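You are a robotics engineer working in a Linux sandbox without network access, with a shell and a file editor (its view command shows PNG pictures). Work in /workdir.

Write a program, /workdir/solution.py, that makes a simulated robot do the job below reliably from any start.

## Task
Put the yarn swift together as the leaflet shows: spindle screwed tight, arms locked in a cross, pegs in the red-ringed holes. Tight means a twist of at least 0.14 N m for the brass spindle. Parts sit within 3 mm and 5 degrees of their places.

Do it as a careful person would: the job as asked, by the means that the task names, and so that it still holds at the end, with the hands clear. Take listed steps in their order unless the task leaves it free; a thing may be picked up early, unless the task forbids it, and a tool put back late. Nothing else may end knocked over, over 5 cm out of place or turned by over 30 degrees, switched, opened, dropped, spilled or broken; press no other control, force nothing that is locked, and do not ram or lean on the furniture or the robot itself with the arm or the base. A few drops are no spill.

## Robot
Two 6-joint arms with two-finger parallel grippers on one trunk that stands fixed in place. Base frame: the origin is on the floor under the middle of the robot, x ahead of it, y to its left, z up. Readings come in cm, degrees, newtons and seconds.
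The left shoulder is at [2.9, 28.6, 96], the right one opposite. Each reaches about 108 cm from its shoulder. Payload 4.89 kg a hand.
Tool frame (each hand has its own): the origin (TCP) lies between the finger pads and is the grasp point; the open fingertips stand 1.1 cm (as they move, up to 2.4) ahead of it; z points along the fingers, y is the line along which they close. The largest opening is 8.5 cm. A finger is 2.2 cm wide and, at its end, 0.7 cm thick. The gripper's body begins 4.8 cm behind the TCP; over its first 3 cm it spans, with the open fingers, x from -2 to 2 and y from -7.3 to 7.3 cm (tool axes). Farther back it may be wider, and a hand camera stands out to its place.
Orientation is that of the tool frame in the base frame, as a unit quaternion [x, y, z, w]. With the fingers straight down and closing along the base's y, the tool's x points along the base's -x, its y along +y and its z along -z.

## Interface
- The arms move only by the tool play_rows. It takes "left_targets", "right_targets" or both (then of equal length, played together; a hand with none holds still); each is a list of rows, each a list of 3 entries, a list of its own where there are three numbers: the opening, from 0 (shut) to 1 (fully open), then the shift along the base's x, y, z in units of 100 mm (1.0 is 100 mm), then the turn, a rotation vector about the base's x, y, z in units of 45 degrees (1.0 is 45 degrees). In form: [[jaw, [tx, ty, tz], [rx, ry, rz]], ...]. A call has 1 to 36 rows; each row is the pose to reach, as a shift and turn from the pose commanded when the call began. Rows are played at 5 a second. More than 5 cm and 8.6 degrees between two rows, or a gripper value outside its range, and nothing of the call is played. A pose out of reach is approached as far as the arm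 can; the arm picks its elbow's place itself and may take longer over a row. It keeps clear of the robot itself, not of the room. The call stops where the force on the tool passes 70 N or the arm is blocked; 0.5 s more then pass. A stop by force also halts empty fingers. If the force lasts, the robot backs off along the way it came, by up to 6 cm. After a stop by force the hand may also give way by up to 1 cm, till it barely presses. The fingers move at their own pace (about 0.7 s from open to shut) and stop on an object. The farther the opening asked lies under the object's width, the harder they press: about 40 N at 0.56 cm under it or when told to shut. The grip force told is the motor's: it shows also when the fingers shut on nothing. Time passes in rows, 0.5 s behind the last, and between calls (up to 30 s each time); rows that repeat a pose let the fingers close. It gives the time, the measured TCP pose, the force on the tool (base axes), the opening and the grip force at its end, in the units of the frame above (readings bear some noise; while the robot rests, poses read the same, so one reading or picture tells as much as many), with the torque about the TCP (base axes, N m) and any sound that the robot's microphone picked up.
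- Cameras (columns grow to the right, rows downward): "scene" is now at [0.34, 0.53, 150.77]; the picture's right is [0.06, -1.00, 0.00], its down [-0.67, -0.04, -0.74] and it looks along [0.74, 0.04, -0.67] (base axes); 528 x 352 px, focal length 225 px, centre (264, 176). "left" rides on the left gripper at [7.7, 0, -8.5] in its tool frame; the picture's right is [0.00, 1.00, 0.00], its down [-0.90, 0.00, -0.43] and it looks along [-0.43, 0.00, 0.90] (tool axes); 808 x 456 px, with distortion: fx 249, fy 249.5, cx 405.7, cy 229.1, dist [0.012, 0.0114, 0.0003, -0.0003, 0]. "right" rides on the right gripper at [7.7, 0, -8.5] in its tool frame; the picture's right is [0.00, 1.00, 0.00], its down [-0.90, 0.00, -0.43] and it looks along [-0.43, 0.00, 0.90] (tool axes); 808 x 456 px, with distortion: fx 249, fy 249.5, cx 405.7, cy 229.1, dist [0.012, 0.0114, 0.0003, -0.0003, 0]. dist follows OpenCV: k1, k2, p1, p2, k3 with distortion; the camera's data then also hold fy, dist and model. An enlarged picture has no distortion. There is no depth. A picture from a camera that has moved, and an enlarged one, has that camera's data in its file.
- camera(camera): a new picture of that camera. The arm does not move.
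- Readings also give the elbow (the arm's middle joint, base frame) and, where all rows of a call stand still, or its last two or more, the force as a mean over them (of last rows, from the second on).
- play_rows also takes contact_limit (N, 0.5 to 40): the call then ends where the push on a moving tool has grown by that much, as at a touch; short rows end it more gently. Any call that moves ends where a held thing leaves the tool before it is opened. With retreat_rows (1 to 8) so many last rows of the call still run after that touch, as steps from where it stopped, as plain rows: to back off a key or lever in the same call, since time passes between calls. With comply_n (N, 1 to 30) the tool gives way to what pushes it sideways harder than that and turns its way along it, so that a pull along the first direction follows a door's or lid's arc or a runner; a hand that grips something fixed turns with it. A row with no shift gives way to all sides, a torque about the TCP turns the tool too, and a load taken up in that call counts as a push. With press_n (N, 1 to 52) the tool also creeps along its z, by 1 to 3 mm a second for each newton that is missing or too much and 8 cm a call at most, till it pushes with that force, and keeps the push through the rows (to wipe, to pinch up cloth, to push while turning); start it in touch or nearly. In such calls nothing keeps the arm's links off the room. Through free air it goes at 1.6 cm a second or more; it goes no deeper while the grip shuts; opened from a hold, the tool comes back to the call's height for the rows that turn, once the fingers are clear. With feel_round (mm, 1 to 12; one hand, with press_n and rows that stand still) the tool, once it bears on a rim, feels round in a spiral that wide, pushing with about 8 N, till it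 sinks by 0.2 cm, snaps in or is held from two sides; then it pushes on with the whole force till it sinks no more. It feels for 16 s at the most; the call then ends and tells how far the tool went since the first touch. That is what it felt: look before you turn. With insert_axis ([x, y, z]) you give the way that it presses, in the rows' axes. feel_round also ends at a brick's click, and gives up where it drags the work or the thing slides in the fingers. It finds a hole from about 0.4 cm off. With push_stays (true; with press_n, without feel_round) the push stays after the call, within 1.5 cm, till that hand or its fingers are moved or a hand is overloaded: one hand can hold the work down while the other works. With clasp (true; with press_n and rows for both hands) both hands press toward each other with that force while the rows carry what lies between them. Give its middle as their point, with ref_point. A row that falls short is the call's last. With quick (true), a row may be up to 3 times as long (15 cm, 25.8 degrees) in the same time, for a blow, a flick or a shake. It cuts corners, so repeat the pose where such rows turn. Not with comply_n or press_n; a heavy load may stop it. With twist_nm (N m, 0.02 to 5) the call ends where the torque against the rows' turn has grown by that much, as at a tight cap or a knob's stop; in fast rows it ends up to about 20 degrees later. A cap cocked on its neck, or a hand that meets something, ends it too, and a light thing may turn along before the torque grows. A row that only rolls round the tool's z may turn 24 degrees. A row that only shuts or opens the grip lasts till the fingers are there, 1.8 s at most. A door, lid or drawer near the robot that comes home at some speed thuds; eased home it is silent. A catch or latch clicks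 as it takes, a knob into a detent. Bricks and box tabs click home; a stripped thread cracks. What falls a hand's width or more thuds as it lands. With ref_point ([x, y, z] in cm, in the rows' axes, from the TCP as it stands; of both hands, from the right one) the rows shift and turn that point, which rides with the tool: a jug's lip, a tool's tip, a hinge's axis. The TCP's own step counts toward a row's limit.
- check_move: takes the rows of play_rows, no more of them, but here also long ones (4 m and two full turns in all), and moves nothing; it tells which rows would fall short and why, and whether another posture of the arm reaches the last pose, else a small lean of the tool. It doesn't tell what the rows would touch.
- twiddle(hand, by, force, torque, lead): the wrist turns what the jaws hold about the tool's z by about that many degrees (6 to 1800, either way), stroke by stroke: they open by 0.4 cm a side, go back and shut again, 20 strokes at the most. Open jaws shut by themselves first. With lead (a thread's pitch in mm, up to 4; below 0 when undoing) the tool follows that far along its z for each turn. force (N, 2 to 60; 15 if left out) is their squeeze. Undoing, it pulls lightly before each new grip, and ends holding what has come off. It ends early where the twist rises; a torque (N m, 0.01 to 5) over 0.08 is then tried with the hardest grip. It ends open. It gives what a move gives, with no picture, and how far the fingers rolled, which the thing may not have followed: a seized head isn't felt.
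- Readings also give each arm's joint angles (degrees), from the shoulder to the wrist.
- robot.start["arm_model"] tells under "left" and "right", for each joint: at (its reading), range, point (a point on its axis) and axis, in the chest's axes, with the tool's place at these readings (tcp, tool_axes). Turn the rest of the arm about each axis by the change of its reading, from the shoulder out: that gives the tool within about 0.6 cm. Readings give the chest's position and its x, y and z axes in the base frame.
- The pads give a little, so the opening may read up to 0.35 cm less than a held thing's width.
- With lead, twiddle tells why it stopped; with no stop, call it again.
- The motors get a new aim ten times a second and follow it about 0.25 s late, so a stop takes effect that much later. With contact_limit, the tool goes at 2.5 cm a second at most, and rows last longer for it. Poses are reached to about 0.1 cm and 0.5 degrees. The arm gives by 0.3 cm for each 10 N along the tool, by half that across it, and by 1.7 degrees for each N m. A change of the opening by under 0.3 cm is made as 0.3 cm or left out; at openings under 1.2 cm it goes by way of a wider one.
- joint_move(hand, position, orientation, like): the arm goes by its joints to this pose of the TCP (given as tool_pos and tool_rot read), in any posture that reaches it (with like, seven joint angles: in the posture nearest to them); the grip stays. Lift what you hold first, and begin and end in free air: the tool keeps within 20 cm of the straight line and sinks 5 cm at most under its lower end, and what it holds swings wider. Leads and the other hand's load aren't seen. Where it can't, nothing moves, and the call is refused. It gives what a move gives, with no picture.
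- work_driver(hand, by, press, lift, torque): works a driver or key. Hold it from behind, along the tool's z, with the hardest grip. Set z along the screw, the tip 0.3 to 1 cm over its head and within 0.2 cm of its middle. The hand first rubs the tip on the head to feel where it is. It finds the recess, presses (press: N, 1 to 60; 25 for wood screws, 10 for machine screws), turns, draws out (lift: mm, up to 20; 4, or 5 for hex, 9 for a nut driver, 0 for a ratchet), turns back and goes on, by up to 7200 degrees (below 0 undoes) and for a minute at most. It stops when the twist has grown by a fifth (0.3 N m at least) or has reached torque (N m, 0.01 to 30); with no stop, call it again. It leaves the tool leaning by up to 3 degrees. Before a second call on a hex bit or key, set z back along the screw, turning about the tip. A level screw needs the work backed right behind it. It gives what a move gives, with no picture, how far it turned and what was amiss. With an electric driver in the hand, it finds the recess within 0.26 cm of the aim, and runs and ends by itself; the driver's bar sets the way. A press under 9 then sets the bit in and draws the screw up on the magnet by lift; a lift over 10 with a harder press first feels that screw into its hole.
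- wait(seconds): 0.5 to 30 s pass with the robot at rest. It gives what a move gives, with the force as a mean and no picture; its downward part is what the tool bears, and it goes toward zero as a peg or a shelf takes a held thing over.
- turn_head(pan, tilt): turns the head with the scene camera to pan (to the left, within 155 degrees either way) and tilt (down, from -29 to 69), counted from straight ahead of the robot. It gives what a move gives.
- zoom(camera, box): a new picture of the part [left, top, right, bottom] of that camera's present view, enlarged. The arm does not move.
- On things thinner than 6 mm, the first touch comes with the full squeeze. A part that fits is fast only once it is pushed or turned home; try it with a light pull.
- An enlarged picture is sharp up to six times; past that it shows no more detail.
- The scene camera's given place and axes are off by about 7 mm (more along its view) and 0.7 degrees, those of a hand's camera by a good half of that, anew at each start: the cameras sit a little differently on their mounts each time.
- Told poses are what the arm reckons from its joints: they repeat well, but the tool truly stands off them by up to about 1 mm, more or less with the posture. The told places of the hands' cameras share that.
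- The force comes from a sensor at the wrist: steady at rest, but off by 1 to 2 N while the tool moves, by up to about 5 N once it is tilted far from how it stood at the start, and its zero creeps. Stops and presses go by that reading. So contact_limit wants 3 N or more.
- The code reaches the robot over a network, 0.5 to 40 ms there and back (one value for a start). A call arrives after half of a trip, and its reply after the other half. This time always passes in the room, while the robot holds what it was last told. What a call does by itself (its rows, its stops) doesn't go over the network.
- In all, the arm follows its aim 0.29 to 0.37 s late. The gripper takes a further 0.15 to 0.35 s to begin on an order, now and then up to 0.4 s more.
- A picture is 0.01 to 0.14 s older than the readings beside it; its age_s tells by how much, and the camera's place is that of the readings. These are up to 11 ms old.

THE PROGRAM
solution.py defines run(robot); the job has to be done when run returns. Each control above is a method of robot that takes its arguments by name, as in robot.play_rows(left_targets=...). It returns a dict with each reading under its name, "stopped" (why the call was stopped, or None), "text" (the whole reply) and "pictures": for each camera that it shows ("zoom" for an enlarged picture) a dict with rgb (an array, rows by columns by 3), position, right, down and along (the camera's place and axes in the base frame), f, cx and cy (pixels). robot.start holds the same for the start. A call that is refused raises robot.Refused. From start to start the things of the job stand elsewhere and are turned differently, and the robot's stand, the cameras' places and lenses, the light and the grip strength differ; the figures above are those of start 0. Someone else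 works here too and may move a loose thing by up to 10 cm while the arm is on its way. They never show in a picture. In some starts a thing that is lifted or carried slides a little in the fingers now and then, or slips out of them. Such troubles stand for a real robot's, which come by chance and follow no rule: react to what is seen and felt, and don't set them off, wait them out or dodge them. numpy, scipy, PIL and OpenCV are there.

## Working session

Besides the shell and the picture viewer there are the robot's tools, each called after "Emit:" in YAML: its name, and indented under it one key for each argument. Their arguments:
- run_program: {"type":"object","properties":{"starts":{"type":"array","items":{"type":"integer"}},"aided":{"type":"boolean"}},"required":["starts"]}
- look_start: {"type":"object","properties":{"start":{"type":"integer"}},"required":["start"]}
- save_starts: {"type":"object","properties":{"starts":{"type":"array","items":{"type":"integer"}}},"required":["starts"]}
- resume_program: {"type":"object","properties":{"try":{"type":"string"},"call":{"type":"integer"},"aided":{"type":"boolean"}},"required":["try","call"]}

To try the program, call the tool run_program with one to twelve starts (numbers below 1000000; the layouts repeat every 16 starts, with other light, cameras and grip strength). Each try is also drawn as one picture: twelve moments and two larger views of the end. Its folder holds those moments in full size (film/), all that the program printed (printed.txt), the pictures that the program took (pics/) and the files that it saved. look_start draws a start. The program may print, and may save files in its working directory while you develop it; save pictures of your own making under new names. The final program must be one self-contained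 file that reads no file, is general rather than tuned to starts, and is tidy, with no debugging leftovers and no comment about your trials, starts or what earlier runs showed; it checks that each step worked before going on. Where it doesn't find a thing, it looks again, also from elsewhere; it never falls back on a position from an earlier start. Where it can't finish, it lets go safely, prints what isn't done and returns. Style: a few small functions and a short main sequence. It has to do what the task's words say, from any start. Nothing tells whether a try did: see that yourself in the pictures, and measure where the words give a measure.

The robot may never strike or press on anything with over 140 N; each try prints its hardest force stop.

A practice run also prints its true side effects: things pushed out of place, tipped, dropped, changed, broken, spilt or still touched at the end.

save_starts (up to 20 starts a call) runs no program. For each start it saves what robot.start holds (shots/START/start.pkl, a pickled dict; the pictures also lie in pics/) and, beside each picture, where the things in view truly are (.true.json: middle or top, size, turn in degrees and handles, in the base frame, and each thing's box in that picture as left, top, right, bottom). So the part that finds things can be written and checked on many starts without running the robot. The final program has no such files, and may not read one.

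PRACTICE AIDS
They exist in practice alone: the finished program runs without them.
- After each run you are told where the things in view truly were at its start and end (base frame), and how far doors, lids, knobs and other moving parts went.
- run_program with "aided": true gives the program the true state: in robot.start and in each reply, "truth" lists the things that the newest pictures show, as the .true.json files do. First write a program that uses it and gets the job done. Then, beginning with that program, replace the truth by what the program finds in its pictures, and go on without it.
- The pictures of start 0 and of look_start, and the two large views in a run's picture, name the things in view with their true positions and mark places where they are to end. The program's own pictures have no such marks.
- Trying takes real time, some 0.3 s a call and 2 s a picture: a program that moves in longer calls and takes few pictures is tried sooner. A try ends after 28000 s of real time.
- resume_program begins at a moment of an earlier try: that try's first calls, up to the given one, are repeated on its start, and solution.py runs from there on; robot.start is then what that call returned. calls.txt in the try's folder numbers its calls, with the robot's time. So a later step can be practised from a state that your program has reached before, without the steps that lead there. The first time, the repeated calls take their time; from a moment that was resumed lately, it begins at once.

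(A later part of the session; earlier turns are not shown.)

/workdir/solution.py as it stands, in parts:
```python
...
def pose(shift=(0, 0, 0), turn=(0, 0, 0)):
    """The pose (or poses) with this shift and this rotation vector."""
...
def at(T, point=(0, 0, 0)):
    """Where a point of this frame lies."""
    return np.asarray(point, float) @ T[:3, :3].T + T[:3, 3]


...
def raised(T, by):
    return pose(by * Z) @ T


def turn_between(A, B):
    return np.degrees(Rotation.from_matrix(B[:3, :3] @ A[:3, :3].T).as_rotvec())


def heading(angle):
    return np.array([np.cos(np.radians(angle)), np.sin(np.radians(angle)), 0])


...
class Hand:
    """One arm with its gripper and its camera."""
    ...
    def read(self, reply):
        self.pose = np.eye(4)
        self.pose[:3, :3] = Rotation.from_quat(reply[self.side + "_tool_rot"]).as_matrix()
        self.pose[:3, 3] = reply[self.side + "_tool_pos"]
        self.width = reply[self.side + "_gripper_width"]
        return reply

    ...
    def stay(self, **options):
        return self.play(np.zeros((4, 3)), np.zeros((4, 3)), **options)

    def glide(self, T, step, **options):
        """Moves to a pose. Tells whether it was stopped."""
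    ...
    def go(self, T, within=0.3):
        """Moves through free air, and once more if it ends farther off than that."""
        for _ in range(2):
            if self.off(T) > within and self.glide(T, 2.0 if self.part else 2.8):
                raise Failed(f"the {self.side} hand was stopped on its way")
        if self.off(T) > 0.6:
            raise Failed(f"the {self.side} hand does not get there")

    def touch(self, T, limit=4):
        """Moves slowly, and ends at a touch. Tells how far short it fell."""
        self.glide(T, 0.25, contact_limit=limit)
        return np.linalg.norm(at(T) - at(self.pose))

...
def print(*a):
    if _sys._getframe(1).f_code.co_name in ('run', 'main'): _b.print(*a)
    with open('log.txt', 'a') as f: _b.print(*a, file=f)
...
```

View /tmp/m.png

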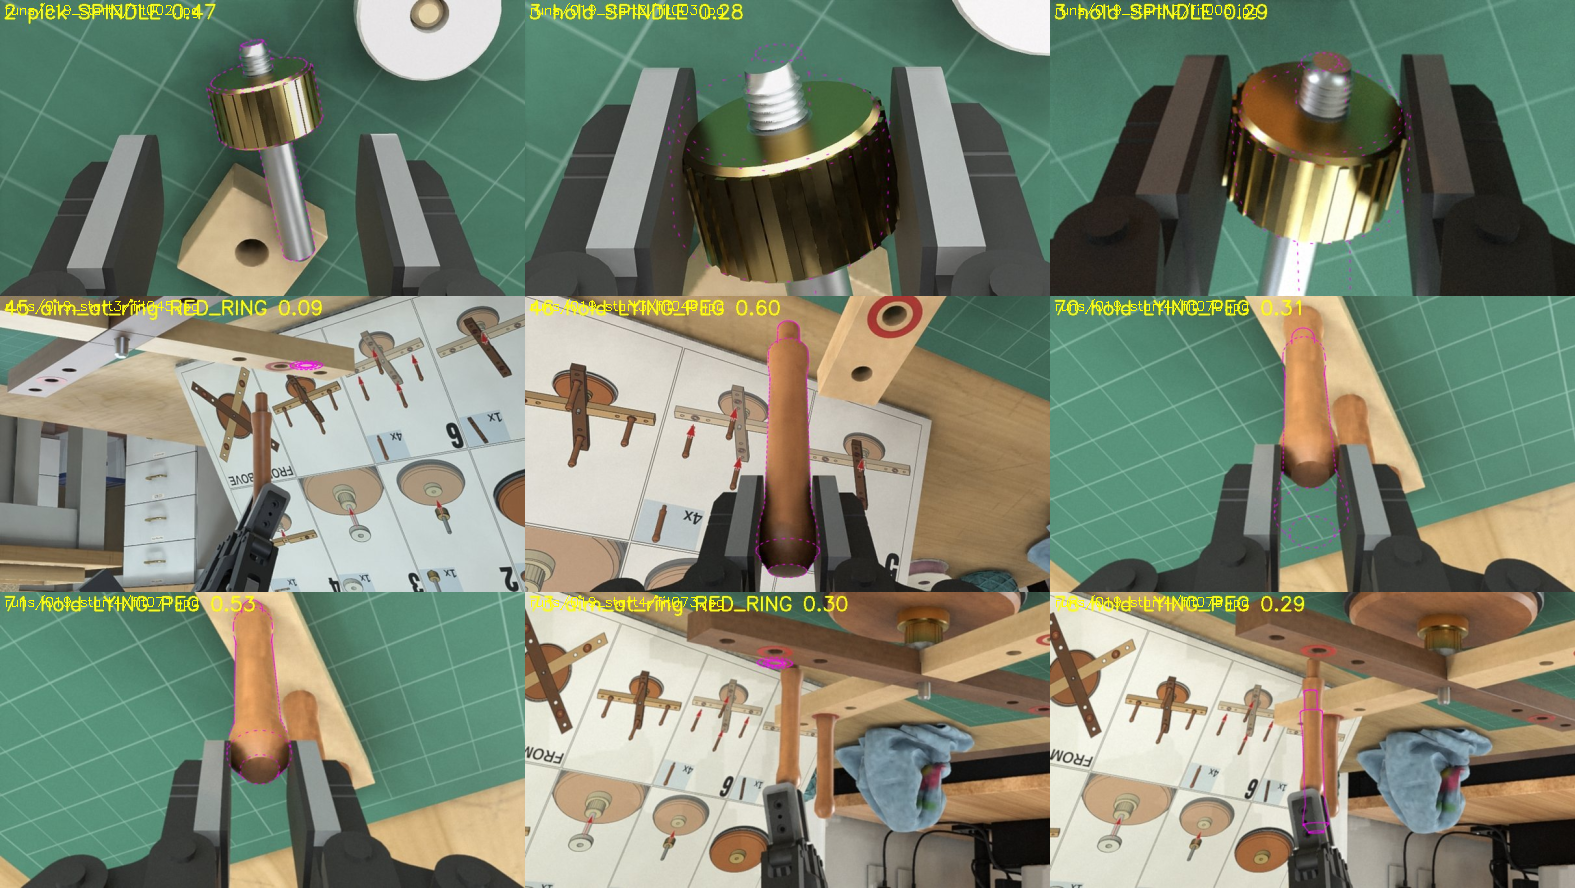

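```bash
cd /workdir; cat exp3.py | head -40; grep -n "686\.\|680\.\|683\." runs/019_start15/calls.txt; grep -h "first touch" runs/01[349]_*/log.txt runs/01[34]_*/printed.txt 2>/dev/null; grep -h "STOP" runs/019_start15/log.txt | head -3; cat dev/sub.py
```

```text
np.set_printoptions(precision=3,suppress=True,linewidth=200)
def run(robot):
    pics={s:robot.camera(camera=s)['pictures'][s] for s in ('left','right')}
    robot.start['pictures']=pics
    robot.start.setdefault('arm_model',{'left':{'point':[[6,42,0]]}})
    h=Hand(robot,'left'); h.jaw=0; h.width=1.6
    h.mount_error=pose([-0.069,-0.391,-0.289],[0.089,0.048,0.471])
    P0=h.pose.copy(); ring=pose([82.8,-14.395,82.328])
    for y,z,wait in [(0,0,0),(-4.5,0,0),(-4.5,0,1),(-4.5,3,0),(-4.5,0,0),(4.5,0,0),(2,0,0),(-2,0,0),(0,2,0),(0,0,0),(0,-.5,0),(0,-.75,0)]:
        h.go(raised(P0@pose(y*Y),z),0.02)
        if wait: robot.wait(seconds=1)
        v=h.look(at(ring, box_body((2.5, 2.5, 0))))
        a,s=locate(RED_RING,[v],ring,[.6,.6,.6,0,0,0]); b,_=locate(RED_RING,[v],ring,[.6,.6,.001,0,0,0])
        print(y,z,'free',at(a)-at(ring),round(s,2),'fixed',(at(b)-at(ring))[:2],'cam',at(inv(h.pose@h.mount)@v.told),turn_between(h.pose@h.mount,v.told))
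252:252 680.2 s play_rows
253:253 680.2 s zoom
254:254 680.8 s zoom
258:258 686.9 s play_rows
      the left tool went since the first touch: [-0.03, 0.08, -0.02]
      the left tool went since the first touch: [-0.02, 0.01, -0.01]
      the left tool went since the first touch: [-0.01, 0.0, 0.0]
      the left tool went since the first touch: [-0.02, 0.0, -0.01]
      the left tool went since the first touch: [-0.03, 0.01, -0.01]
      the left tool went since the first touch: [-0.01, 0.01, 0.0]
      the left tool went since the first touch: [-0.02, 0.01, -0.01]
      the right tool went since the first touch: [-0.32, 0.04, -0.03]
      the left tool went since the first touch: [-0.03, 0.1, -0.03]
      the left tool went since the first touch: [-0.1, 0.08, -0.21]
      the left tool went since the first touch: [-0.02, 0.01, -0.01]
      the left tool went since the first touch: [-0.01, 0.01, -0.01]
      the left tool went since the first touch: [-0.02, 0.01, 0.0]
      the left tool went since the first touch: [-0.01, -0.01, -0.35]
      the left tool went since the first touch: [-0.01, 0.02, -0.01]
      the left tool went since the first touch: [-0.02, 0.01, -0.01]
      the left tool went since the first touch: [0.0, 0.01, -0.01]
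      the left tool went since the first touch: [-0.02, 0.01, -0.01]
      the right tool went since the first touch: [-0.86, 0.2, -0.03]
  t209.5 left STOP at [81.46  3.07 83.45] w 0.87 F [-0.1, -0.1, 0.0] T [-0.01, -0.02, 0.01]: stopped in row 10 (left hand): the force on the tool changed by as much as was asked; the commanded pose now lies on the row's line, as far along as t
  t214.7 left STOP at [81.44  3.07 83.44] w 0.87 F [0.6, 0.0, 0.4] T [0.02, 0.05, 0.05]: stopped in row 4 (left hand): it sank and bears again, or is held from two sides; the commanded pose is now the measured one
  t224.6 left STOP at [81.44  2.95 83.36] w 0.87 F [-1.4, 0.8, -0.1] T [-0.07, 0.01, 0.04]: stopped in row 8 (left hand): the force on the tool changed by as much as was asked; the commanded pose now lies on the row's line, as far along as th
def sub(p,pairs):
    p='/workdir/src/'+p; s=open(p).read()
    for a,b in pairs:
        if isinstance(a,tuple):
            i=s.index(a[0]); j=s.index(a[1],i) if a[1] else len(s); s=s[:i]+b+s[j:]
        else:
            assert a in s,(p,a); s=s.replace(a,b)
    open(p,'w').write(s)
```

```bash
cd /workdir && cat > exp4.py <<'EOF'

np.set_printoptions(precision=2,suppress=True,linewidth=200)
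def run(robot):
    print(robot.start['stopped'])
    pics={s:robot.camera(camera=s)['pictures'][s] for s in ('left','right')}
    robot.start['pictures']=pics
    robot.start.setdefault('arm_model',{'right':{'point':[[6,-42,0]]}})
    h=Hand(robot,'right'); h.jaw=0
    P0=h.pose.copy(); bottom=82.92
    k=np.arange(1,25)
    SP=np.array([(0.05+0.005*i)*heading(60*i) for i in k])
    def ease():
        out=[]
        for _ in range(4):
            short=h.touch(raised(h.pose,bottom-h.pose[2,3])); out.append(round(short,2))
            if short<0.3: break
            A=h.pose.copy()
            r=h.read(robot.play_rows(right_targets=[[0,(s/10).tolist(),[0,0,0]] for s in SP],contact_limit=3))
            out.append(((r['stopped'] or '')[8:17], (at(h.pose)-at(A)).round(2).tolist(), r['right_force']))
        return out
    print('first',ease(), at(h.pose))
    C=h.pose.copy()
    for a in (0,90,180,270,45,225):
        for d in (0.08,0.15):
            h.go(raised(h.pose,86-h.pose[2,3]))
            h.go(pose(d*heading(a))@raised(C,86-C[2,3]),0.02)
            print(a,d,ease(),at(h.pose)-at(C))
            C=h.pose.copy() if h.pose[2,3]<83.3 else C
EOF
cat src/*.py exp4.py > solution.py
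```

```text
(no output)
```

Emit:
resume_program:
  try: "019_start15"
  call: 258

```text
start 15: the program ran to its end; ended at 942 s after 130 calls; force stops 0; side effects: swift upper is still touched; picture: runs/020_start15/film.png
truly, at the start (base frame, cm): bearing ring middle [77.5, -28.5, 76.3], turned -90.0 degrees; pale swift arm middle [90.3, 34.1, 76.0], turned -64.0 degrees; dark swift arm middle [87.4, -26.6, 76.0], turned -87.0 degrees; yarn peg middle [76.5, 38.0, 80.3], turned -90.0 degrees; yarn peg middle [76.5, 33.2, 80.3], turned -90.0 degrees; yarn peg middle [76.5, 28.4, 80.3], turned -90.0 degrees; yarn peg middle [76.5, 23.6, 80.3], turned -90.0 degrees; brass spindle middle [73.9, -21.8, 76.5], turned 11.0 degrees; swift foot middle [81.5, 3.0, 76.6], turned -90.0 degrees; yarn swift project board middle [81.5, 3.0, 75.4], turned -90.0 degrees
truly, at the end (base frame, cm): bearing ring middle [81.5, 3.0, 80.1], turned -90.0 degrees; pale swift arm middle [81.5, 3.1, 81.4], turned 20.0 degrees; dark swift arm middle [81.5, 3.0, 82.3], turned -70.0 degrees; yarn peg middle [76.5, 38.0, 80.3], turned -90.0 degrees; yarn peg middle [76.5, 33.2, 80.3], turned -90.0 degrees; yarn peg middle [76.5, 28.4, 80.3], turned -90.0 degrees; yarn peg middle [76.5, 23.6, 80.3], turned -90.0 degrees; brass spindle middle [81.5, 3.0, 80.4], turned 35.0 degrees; swift foot middle [81.5, 3.0, 76.6], turned -90.0 degrees; yarn swift project board middle [81.5, 3.0, 75.4], turned -90.0 degrees; yarn swift leaflet middle [115.0, -0.8, 87.3], turned -94.0 degrees
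3, -0.3, 0.1]), np.float64(1.98), ('in row 9 ', [0.02, 0.02, 0.03], [-0.4, -1.1, 0.5]), np.float64(2.02), ('in row 9 ', [-0.01, 0.04, 0.03], [-0.2, -1.1, 0.1]), np.float64(2.06), ('in row 20', [0.08, 0.01, 0.01], [-0.1, -3.3, 0.7])] [0.09 0.21 2.04]
180 0.08 [np.float64(1.85), ('in row 11', [-0.04, 0.03, 0.05], [2.6, 1.6, -0.9]), np.float64(1.74), ('in row 5 ', [-0.01, 0.02, 0.05], [0.5, 0.1, 0.2]), np.float64(1.72), ('in row 4 ', [0.0, 0.01, 0.04], [0.3, 0.3, 0.1]), np.float64(1.76), ('in row 5 ', [-0.02, -0.01, 0.0], [0.4, 0.2, 0.4])] [-0.11 -0.1   1.73]
180 0.15 [np.float64(1.98), ('in row 11', [-0.08, -0.04, 0.07], [0.5, -0.2, 0.5]), np.float64(2.02), ('in row 10', [-0.02, 0.03, 0.02], [2.5, 0.2, 0.0]), np.float64(2.03), ('in row 3 ', [0.0, 0.0, 0.04], [1.0, 0.2, 0.0]), np.float64(2.02), ('in row 16', [-0.17, 0.05, 0.07], [-0.3, -0.5, 0.2])] [-0.37  0.02  2.06]
270 0.08 [np.float64(0.82), ('in row 12', [-0.06, -0.03, -0.05], [-0.7, 0.7, -0.7]), np.float64(0.09)] [-0.03 -0.06  0.06]
270 0.15 [np.float64(2.02), ('', [0.2, 0.0, -0.01], [-0.4, -0.5, -0.4]), np.float64(2.0), ('in row 18', [0.0, 0.01, 0.01], [0.0, -0.5, 0.3]), np.float64(1.98), ('', [0.22, -0.05, 0.05], [-0.9, -0.5, 0.4]), np.float64(2.01), ('', [0.13, -0.04, -0.03], [-0.4, -0.4, 0.6])] [ 0.65 -0.31  1.89]
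45 0.08 [np.float64(0.86), ('in row 7 ', [0.0, 0.0, 0.0], [-1.3, -0.3, 0.2]), np.float64(0.86), ('in row 2 ', [0.0, 0.0, 0.0], [-1.3, -0.8, 0.5]), np.float64(0.86), ('in row 7 ', [0.01, 0.01, 0.0], [-1.0, -1.2, 0.5]), np.float64(0.86), ('in row 2 ', [0.0, 0.0, 0.0], [-1.6, -0.7, 0.7])] [0.03 0.13 0.77]
45 0.15 [np.float64(1.93), ('', [0.23, 0.03, 0.08], [-0.9, -0.9, 0.9]), np.float64(1.99), ('', [0.14, -0.06, -0.01], [0.1, -0.5, 0.3]), np.float64(1.98), ('', [0.16, -0.03, 0.0], [-0.8, -0.7, 0.5]), np.float64(1.97), ('', [0.23, 0.02, 0.02], [-0.1, -0.6, -0.5])] [0.82 0.11 1.9 ]
225 0.08 [np.float64(1.82), ('in row 5 ', [0.0, -0.02, -0.02], [0.9, 0.3, -0.4]), np.float64(1.65), ('in row 5 ', [0.0, 0.0, 0.0], [0.6, 0.3, 0.4]), np.float64(1.62), ('in row 7 ', [0.0, 0.0, 0.01], [0.7, 1.0, 0.4]), np.float64(1.62), ('in row 11', [0.01, -0.03, -0.02], [0.6, 0.1, 0.6])] [-0.05 -0.05  1.51]
225 0.15 [np.float64(1.4), ('in row 5 ', [-0.02, -0.03, 0.07], [0.5, 2.8, -0.4]), np.float64(0.78), ('in row 11', [-0.02, -0.01, 0.01], [0.0, 2.9, 0.2]), np.float64(0.78), ('in row 3 ', [0.02, 0.01, 0.04], [-0.5, 0.4, 0.4]), np.float64(0.8), ('in row 7 ', [0.02, 0.01, 0.01], [-0.1, 0.4, 0.6])] [-0.04 -0.03  0.72]
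```

```bash
cd /workdir; sed 's/np.float64//g' runs/020_start15/printed.txt | cut -c1-420 | head -8
```

```text
stopped in row 11 (right hand): the force on the tool changed by as much as was asked; the commanded pose now lies on the row's line, as far along as the tool got
first [(0.06)] [83.07 -1.18 82.95]
0 0.08 [(1.88), ('in row 8 ', [0.03, -0.02, 0.06], [-0.9, -0.2, -0.1]), (1.9), ('in row 2 ', [0.0, 0.0, 0.03], [-0.8, -0.9, 0.7]), (1.88), ('in row 2 ', [0.01, 0.0, 0.0], [-0.7, -0.8, -1.0]), (1.86), ('in row 13', [0.02, 0.01, 0.04], [-2.4, -3.5, 0.2])] [0.04 0.08 1.87]
0 0.15 [(2.07), ('', [0.17, -0.08, 0.01], [-0.2, -0.7, -0.2]), (2.06), ('', [0.18, -0.08, 0.01], [-0.5, -1.1, 0.1]), (2.06), ('', [0.16, -0.01, -0.01], [-0.2, -0.8, 0.4]), (2.04), ('', [0.19, -0.02, 0.03], [0.2, -0.7, 0.0])] [0.88 0.01 2.04]
90 0.08 [(1.97), ('in row 14', [0.0, 0.0, -0.01], [-1.4, -2.9, -1.9]), (1.88), ('in row 9 ', [-0.01, 0.01, 0.03], [2.0, -3.4, -1.7]), (1.32), ('in row 8 ', [-0.02, 0.0, -0.02], [0.1, -3.7, -0.8]), (1.2), ('in row 5 ', [-0.01, 0.0, 0.04], [0.3, -1.0, -1.4])] [0.   0.07 1.21]
90 0.15 [(1.95), ('in row 20', [0.03, 0.03, 0.03], [-1.3, -0.3, 0.1]), (1.98), ('in row 9 ', [0.02, 0.02, 0.03], [-0.4, -1.1, 0.5]), (2.02), ('in row 9 ', [-0.01, 0.04, 0.03], [-0.2, -1.1, 0.1]), (2.06), ('in row 20', [0.08, 0.01, 0.01], [-0.1, -3.3, 0.7])] [0.09 0.21 2.04]
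180 0.08 [(1.85), ('in row 11', [-0.04, 0.03, 0.05], [2.6, 1.6, -0.9]), (1.74), ('in row 5 ', [-0.01, 0.02, 0.05], [0.5, 0.1, 0.2]), (1.72), ('in row 4 ', [0.0, 0.01, 0.04], [0.3, 0.3, 0.1]), (1.76), ('in row 5 ', [-0.02, -0.01, 0.0], [0.4, 0.2, 0.4])] [-0.11 -0.1   1.73]
180 0.15 [(1.98), ('in row 11', [-0.08, -0.04, 0.07], [0.5, -0.2, 0.5]), (2.02), ('in row 10', [-0.02, 0.03, 0.02], [2.5, 0.2, 0.0]), (2.03), ('in row 3 ', [0.0, 0.0, 0.04], [1.0, 0.2, 0.0]), (2.02), ('in row 16', [-0.17, 0.05, 0.07], [-0.3, -0.5, 0.2])] [-0.37  0.02  2.06]
```

```bash
cd /workdir && cat > exp4.py <<'EOF'

np.set_printoptions(precision=2,suppress=True,linewidth=200)
def run(robot):
    pics={s:robot.camera(camera=s)['pictures'][s] for s in ('left','right')}
    robot.start['pictures']=pics
    robot.start.setdefault('arm_model',{'right':{'point':[[6,-42,0]]}})
    h=Hand(robot,'right'); h.jaw=0
    bottom=82.92
    last={}
    rd=h.read
    def read(r): last['r']=r; return rd(r)
    h.read=read
    def down(): return raised(h.pose,bottom-h.pose[2,3])
    def st(): return f"{h.pose[2,3]-bottom:.2f}{np.array(last['r']['right_force'])}"
    def A():
        o=[]
        for _ in range(4):
            h.touch(down()); o.append(st())
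            if h.pose[2,3]-bottom<.3: break
        return o
    def B():
        o=[]
        for _ in range(2):
            h.touch(down(),9); o.append(st())
            if h.pose[2,3]-bottom<.3: break
        return o
    def C_():
        o=[]
        for _ in range(2):
            h.glide(down(),0.15,contact_limit=7,comply_n=1.5); o.append(st())
            if h.pose[2,3]-bottom<.3: break
        return o
    def D():
        h.touch(down()); o=[st()]
        if h.pose[2,3]-bottom>.3:
            h.stay(press_n=6,feel_round=2); o+=[st(),(last['r']['stopped'] or '')[30:70]]
        return o
    A(); C=h.pose.copy()
    for f in (B,C_,D,A):
      for a,d in ((0,.1),(90,.1),(180,.1),(270,.1),(45,.16),(225,.16)):
            h.go(raised(h.pose,86-h.pose[2,3]))
            h.go(pose(d*heading(a))@raised(C,86-C[2,3]),0.02)
            try: print(f.__name__,a,d,*f(),at(h.pose)-at(C),turn_between(C,h.pose))
            except robot.Refused as e: print('refused',e); break
    h.go(raised(h.pose,86-h.pose[2,3])); h.go(raised(C,86-C[2,3]),0.02); print(A())
EOF
cat src/*.py exp4.py > solution.py
```

```text
(no output)
```

Emit:
resume_program:
  try: "019_start15"
  call: 258

```text
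start 15: the program ran to its end; ended at 947 s after 142 calls; force stops 0; side effects: swift upper is still touched; picture: runs/021_start15/film.png
truly, at the start (base frame, cm): bearing ring middle [77.5, -28.5, 76.3], turned -90.0 degrees; pale swift arm middle [90.3, 34.1, 76.0], turned -64.0 degrees; dark swift arm middle [87.4, -26.6, 76.0], turned -87.0 degrees; yarn peg middle [76.5, 38.0, 80.3], turned -90.0 degrees; yarn peg middle [76.5, 33.2, 80.3], turned -90.0 degrees; yarn peg middle [76.5, 28.4, 80.3], turned -90.0 degrees; yarn peg middle [76.5, 23.6, 80.3], turned -90.0 degrees; brass spindle middle [73.9, -21.8, 76.5], turned 11.0 degrees; swift foot middle [81.5, 3.0, 76.6], turned -90.0 degrees; yarn swift project board middle [81.5, 3.0, 75.4], turned -90.0 degrees
truly, at the end (base frame, cm): bearing ring middle [81.6, 3.0, 80.1], turned -89.0 degrees; pale swift arm middle [81.5, 3.0, 81.4], turned 21.0 degrees; dark swift arm middle [81.6, 3.1, 82.4], turned -70.0 degrees; yarn peg middle [76.5, 38.0, 80.3], turned -90.0 degrees; yarn peg middle [76.5, 33.2, 80.3], turned -90.0 degrees; yarn peg middle [76.5, 28.4, 80.3], turned -90.0 degrees; yarn peg middle [76.5, 23.6, 80.3], turned -90.0 degrees; brass spindle middle [81.5, 3.0, 80.4], turned 36.0 degrees; swift foot middle [81.5, 3.0, 76.6], turned -90.0 degrees; yarn swift project board middle [81.5, 3.0, 75.4], turned -90.0 degrees; yarn swift leaflet middle [115.0, -0.8, 87.3], turned -94.0 degrees
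0.72[ 0.8 -0.3  1.3] [-0.1  -0.03  0.7 ] [ 0.48  0.09 -0.16]
B 270 0.1 0.58[ 0.3 -0.3  1.3] -0.07[-0.2  0.  -1.2] [ 0.08 -0.02 -0.09] [ 0.41 -0.01  0.51]
B 45 0.16 1.85[ 0.5 -0.5  0.4] 1.72[ 0.  -0.3 -0.8] [0.19 0.16 1.7 ] [0.22 0.12 0.25]
B 225 0.16 0.59[0.6 2.3 1.3] 0.58[0.2 0.3 1.1] [-0.06 -0.01  0.56] [ 0.41 -0.01  0.09]
C_ 0 0.1 1.49[-1.6 -0.6 -0.4] 0.49[-0.4  0.1 -0.5] [0.04 0.03 0.47] [0.32 0.06 0.35]
C_ 90 0.1 0.60[-0.1 -0.5  1.6] 0.58[ 0.  -0.2  1.7] [-0.01  0.03  0.56] [0.32 0.06 0.41]
C_ 180 0.1 0.59[ 0.  -0.4  1. ] 0.58[0.2 0.  1.3] [-0.06 -0.03  0.56] [0.38 0.15 0.09]
C_ 270 0.1 0.58[0.3 0.8 1. ] 0.56[-0.1  1.8  4.3] [-0.03 -0.01  0.54] [0.26 0.38 0.09]
C_ 45 0.16 1.65[-0.3 -0.5  1.1] 1.62[-0.1 -0.8  1.5] [0.15 0.06 1.6 ] [ 1.17 -0.12 -0.16]
C_ 225 0.16 0.58[-0.7 -0.2  1.1] 0.58[-0.6 -0.4  1.3] [-0.09 -0.02  0.56] [ 0.19 -0.13 -0.07]
D 0 0.1 1.59[-0.9 -0.4 -0.6] 0.54[-0.8 -0.1  1.5]  it sank and bears again, or is held fro [0.09 0.04 0.52] [0.9  0.49 0.67]
D 90 0.1 1.51[-0.8 -1.3 -0.2] 0.49[0.5 0.3 0. ]  it sank and bears again, or is held fro [-0.06  0.01  0.47] [1.44 0.26 0.6 ]
D 180 0.1 0.56[0.  0.1 1. ] 0.51[-0.1  0.1  1.4]  it sank and bears again, or is held fro [-0.1   0.03  0.49] [ 0.55  0.18 -1.72]
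D 270 0.1 0.58[-0.3  0.5 -1. ] 0.45[0.4 0.5 0.8]  it sank and bears again, or is held fro [0.03 0.02 0.43] [1.47 0.51 1.59]
D 45 0.16 1.54[-0.1 -0.4  0.6] 0.48[-0.2  0.   1.2]  it sank and bears again, or is held fro [0.05 0.06 0.46] [0.29 0.22 0.76]
D 225 0.16 1.41[ 0.  -0.1  0.6] 0.47[-0.6  0.8  1.7]  it sank and bears again, or is held fro [-0.09 -0.01  0.45] [0.57 0.02 0.09]
A 0 0.1 1.48[-1.5 -0.3  0.3] 1.36[-1.3  0.8 -1.3] 0.66[-1.5  0.  -1.4] 0.61[-1.   0.3 -1.2] [0.05 0.06 0.59] [-0.    0.    0.51]
A 90 0.1 1.44[-0.2 -0.5 -0.8] 1.30[-0.5 -0.4 -0.8] 0.50[-0.7  0.1  0.7] 0.49[-0.6 -0.2  0.7] [0.01 0.03 0.47] [-0.    0.    0.09]
A 180 0.1 0.51[-0.1  0.1  0.9] 0.50[ 0.  -0.1  1.1] 0.50[0.2 0.2 1.2] 0.50[0.  0.  1.1] [-0.07  0.02  0.48] [-0.    0.    0.09]
A 270 0.1 0.48[-0.5  2.6  1.4] 0.48[-0.4  0.3  0.7] 0.48[-0.2  0.3  1.4] 0.48[-0.6  0.5  1. ] [-0.05  0.02  0.46] [ 0.16  0.03 -0.32]
A 45 0.16 1.49[-0.6 -0.4  0.2] 1.46[-0.7 -1.2  0.5] 1.43[-0.2 -1.1  0.3] 1.40[-0.9 -1.1  0.9] [0.05 0.08 1.38] [0.22 0.12 0.35]
A 225 0.16 1.43[-0.6 -0.3 -1. ] 1.41[ 0.   0.2 -0.4] 1.36[ 0.3  1.4 -0.1] 1.24[ 1.3  3.2 -2.3] [-0.07 -0.07  1.22] [-0.07 -0.09  0.09]
['0.51[-0.1 -0.4  0.8]', '0.51[-0.1 -0.2  1.1]', '0.51[ 0.1 -0.1  1.2]', '0.51[0.  0.  1.1]']
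```

```bash
cd /workdir && cat runs/021_start15/printed.txt | cut -c1-220
```

```text
B 0 0.1 1.89[ 0.3 -0.4 -1. ] 0.62[-0.2  0.  -0.6] [ 0.08 -0.04  0.6 ] [0.89 0.08 0.09]
B 90 0.1 1.69[-0.5 -0.8 -0.7] 0.75[ 0.  -1.5  1.9] [0.03 0.03 0.73] [ 0.09 -0.07  0.25]
B 180 0.1 0.75[ 0.5 -0.4  2. ] 0.72[ 0.8 -0.3  1.3] [-0.1  -0.03  0.7 ] [ 0.48  0.09 -0.16]
B 270 0.1 0.58[ 0.3 -0.3  1.3] -0.07[-0.2  0.  -1.2] [ 0.08 -0.02 -0.09] [ 0.41 -0.01  0.51]
B 45 0.16 1.85[ 0.5 -0.5  0.4] 1.72[ 0.  -0.3 -0.8] [0.19 0.16 1.7 ] [0.22 0.12 0.25]
B 225 0.16 0.59[0.6 2.3 1.3] 0.58[0.2 0.3 1.1] [-0.06 -0.01  0.56] [ 0.41 -0.01  0.09]
C_ 0 0.1 1.49[-1.6 -0.6 -0.4] 0.49[-0.4  0.1 -0.5] [0.04 0.03 0.47] [0.32 0.06 0.35]
C_ 90 0.1 0.60[-0.1 -0.5  1.6] 0.58[ 0.  -0.2  1.7] [-0.01  0.03  0.56] [0.32 0.06 0.41]
C_ 180 0.1 0.59[ 0.  -0.4  1. ] 0.58[0.2 0.  1.3] [-0.06 -0.03  0.56] [0.38 0.15 0.09]
C_ 270 0.1 0.58[0.3 0.8 1. ] 0.56[-0.1  1.8  4.3] [-0.03 -0.01  0.54] [0.26 0.38 0.09]
C_ 45 0.16 1.65[-0.3 -0.5  1.1] 1.62[-0.1 -0.8  1.5] [0.15 0.06 1.6 ] [ 1.17 -0.12 -0.16]
C_ 225 0.16 0.58[-0.7 -0.2  1.1] 0.58[-0.6 -0.4  1.3] [-0.09 -0.02  0.56] [ 0.19 -0.13 -0.07]
D 0 0.1 1.59[-0.9 -0.4 -0.6] 0.54[-0.8 -0.1  1.5]  it sank and bears again, or is held fro [0.09 0.04 0.52] [0.9  0.49 0.67]
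D 90 0.1 1.51[-0.8 -1.3 -0.2] 0.49[0.5 0.3 0. ]  it sank and bears again, or is held fro [-0.06  0.01  0.47] [1.44 0.26 0.6 ]
D 180 0.1 0.56[0.  0.1 1. ] 0.51[-0.1  0.1  1.4]  it sank and bears again, or is held fro [-0.1   0.03  0.49] [ 0.55  0.18 -1.72]
D 270 0.1 0.58[-0.3  0.5 -1. ] 0.45[0.4 0.5 0.8]  it sank and bears again, or is held fro [0.03 0.02 0.43] [1.47 0.51 1.59]
D 45 0.16 1.54[-0.1 -0.4  0.6] 0.48[-0.2  0.   1.2]  it sank and bears again, or is held fro [0.05 0.06 0.46] [0.29 0.22 0.76]
D 225 0.16 1.41[ 0.  -0.1  0.6] 0.47[-0.6  0.8  1.7]  it sank and bears again, or is held fro [-0.09 -0.01  0.45] [0.57 0.02 0.09]
A 0 0.1 1.48[-1.5 -0.3  0.3] 1.36[-1.3  0.8 -1.3] 0.66[-1.5  0.  -1.4] 0.61[-1.   0.3 -1.2] [0.05 0.06 0.59] [-0.    0.    0.51]
A 90 0.1 1.44[-0.2 -0.5 -0.8] 1.30[-0.5 -0.4 -0.8] 0.50[-0.7  0.1  0.7] 0.49[-0.6 -0.2  0.7] [0.01 0.03 0.47] [-0.    0.    0.09]
A 180 0.1 0.51[-0.1  0.1  0.9] 0.50[ 0.  -0.1  1.1] 0.50[0.2 0.2 1.2] 0.50[0.  0.  1.1] [-0.07  0.02  0.48] [-0.    0.    0.09]
A 270 0.1 0.48[-0.5  2.6  1.4] 0.48[-0.4  0.3  0.7] 0.48[-0.2  0.3  1.4] 0.48[-0.6  0.5  1. ] [-0.05  0.02  0.46] [ 0.16  0.03 -0.32]
A 45 0.16 1.49[-0.6 -0.4  0.2] 1.46[-0.7 -1.2  0.5] 1.43[-0.2 -1.1  0.3] 1.40[-0.9 -1.1  0.9] [0.05 0.08 1.38] [0.22 0.12 0.35]
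A 225 0.16 1.43[-0.6 -0.3 -1. ] 1.41[ 0.   0.2 -0.4] 1.36[ 0.3  1.4 -0.1] 1.24[ 1.3  3.2 -2.3] [-0.07 -0.07  1.22] [-0.07 -0.09  0.09]
['0.51[-0.1 -0.4  0.8]', '0.51[-0.1 -0.2  1.1]', '0.51[ 0.1 -0.1  1.2]', '0.51[0.  0.  1.1]']
```

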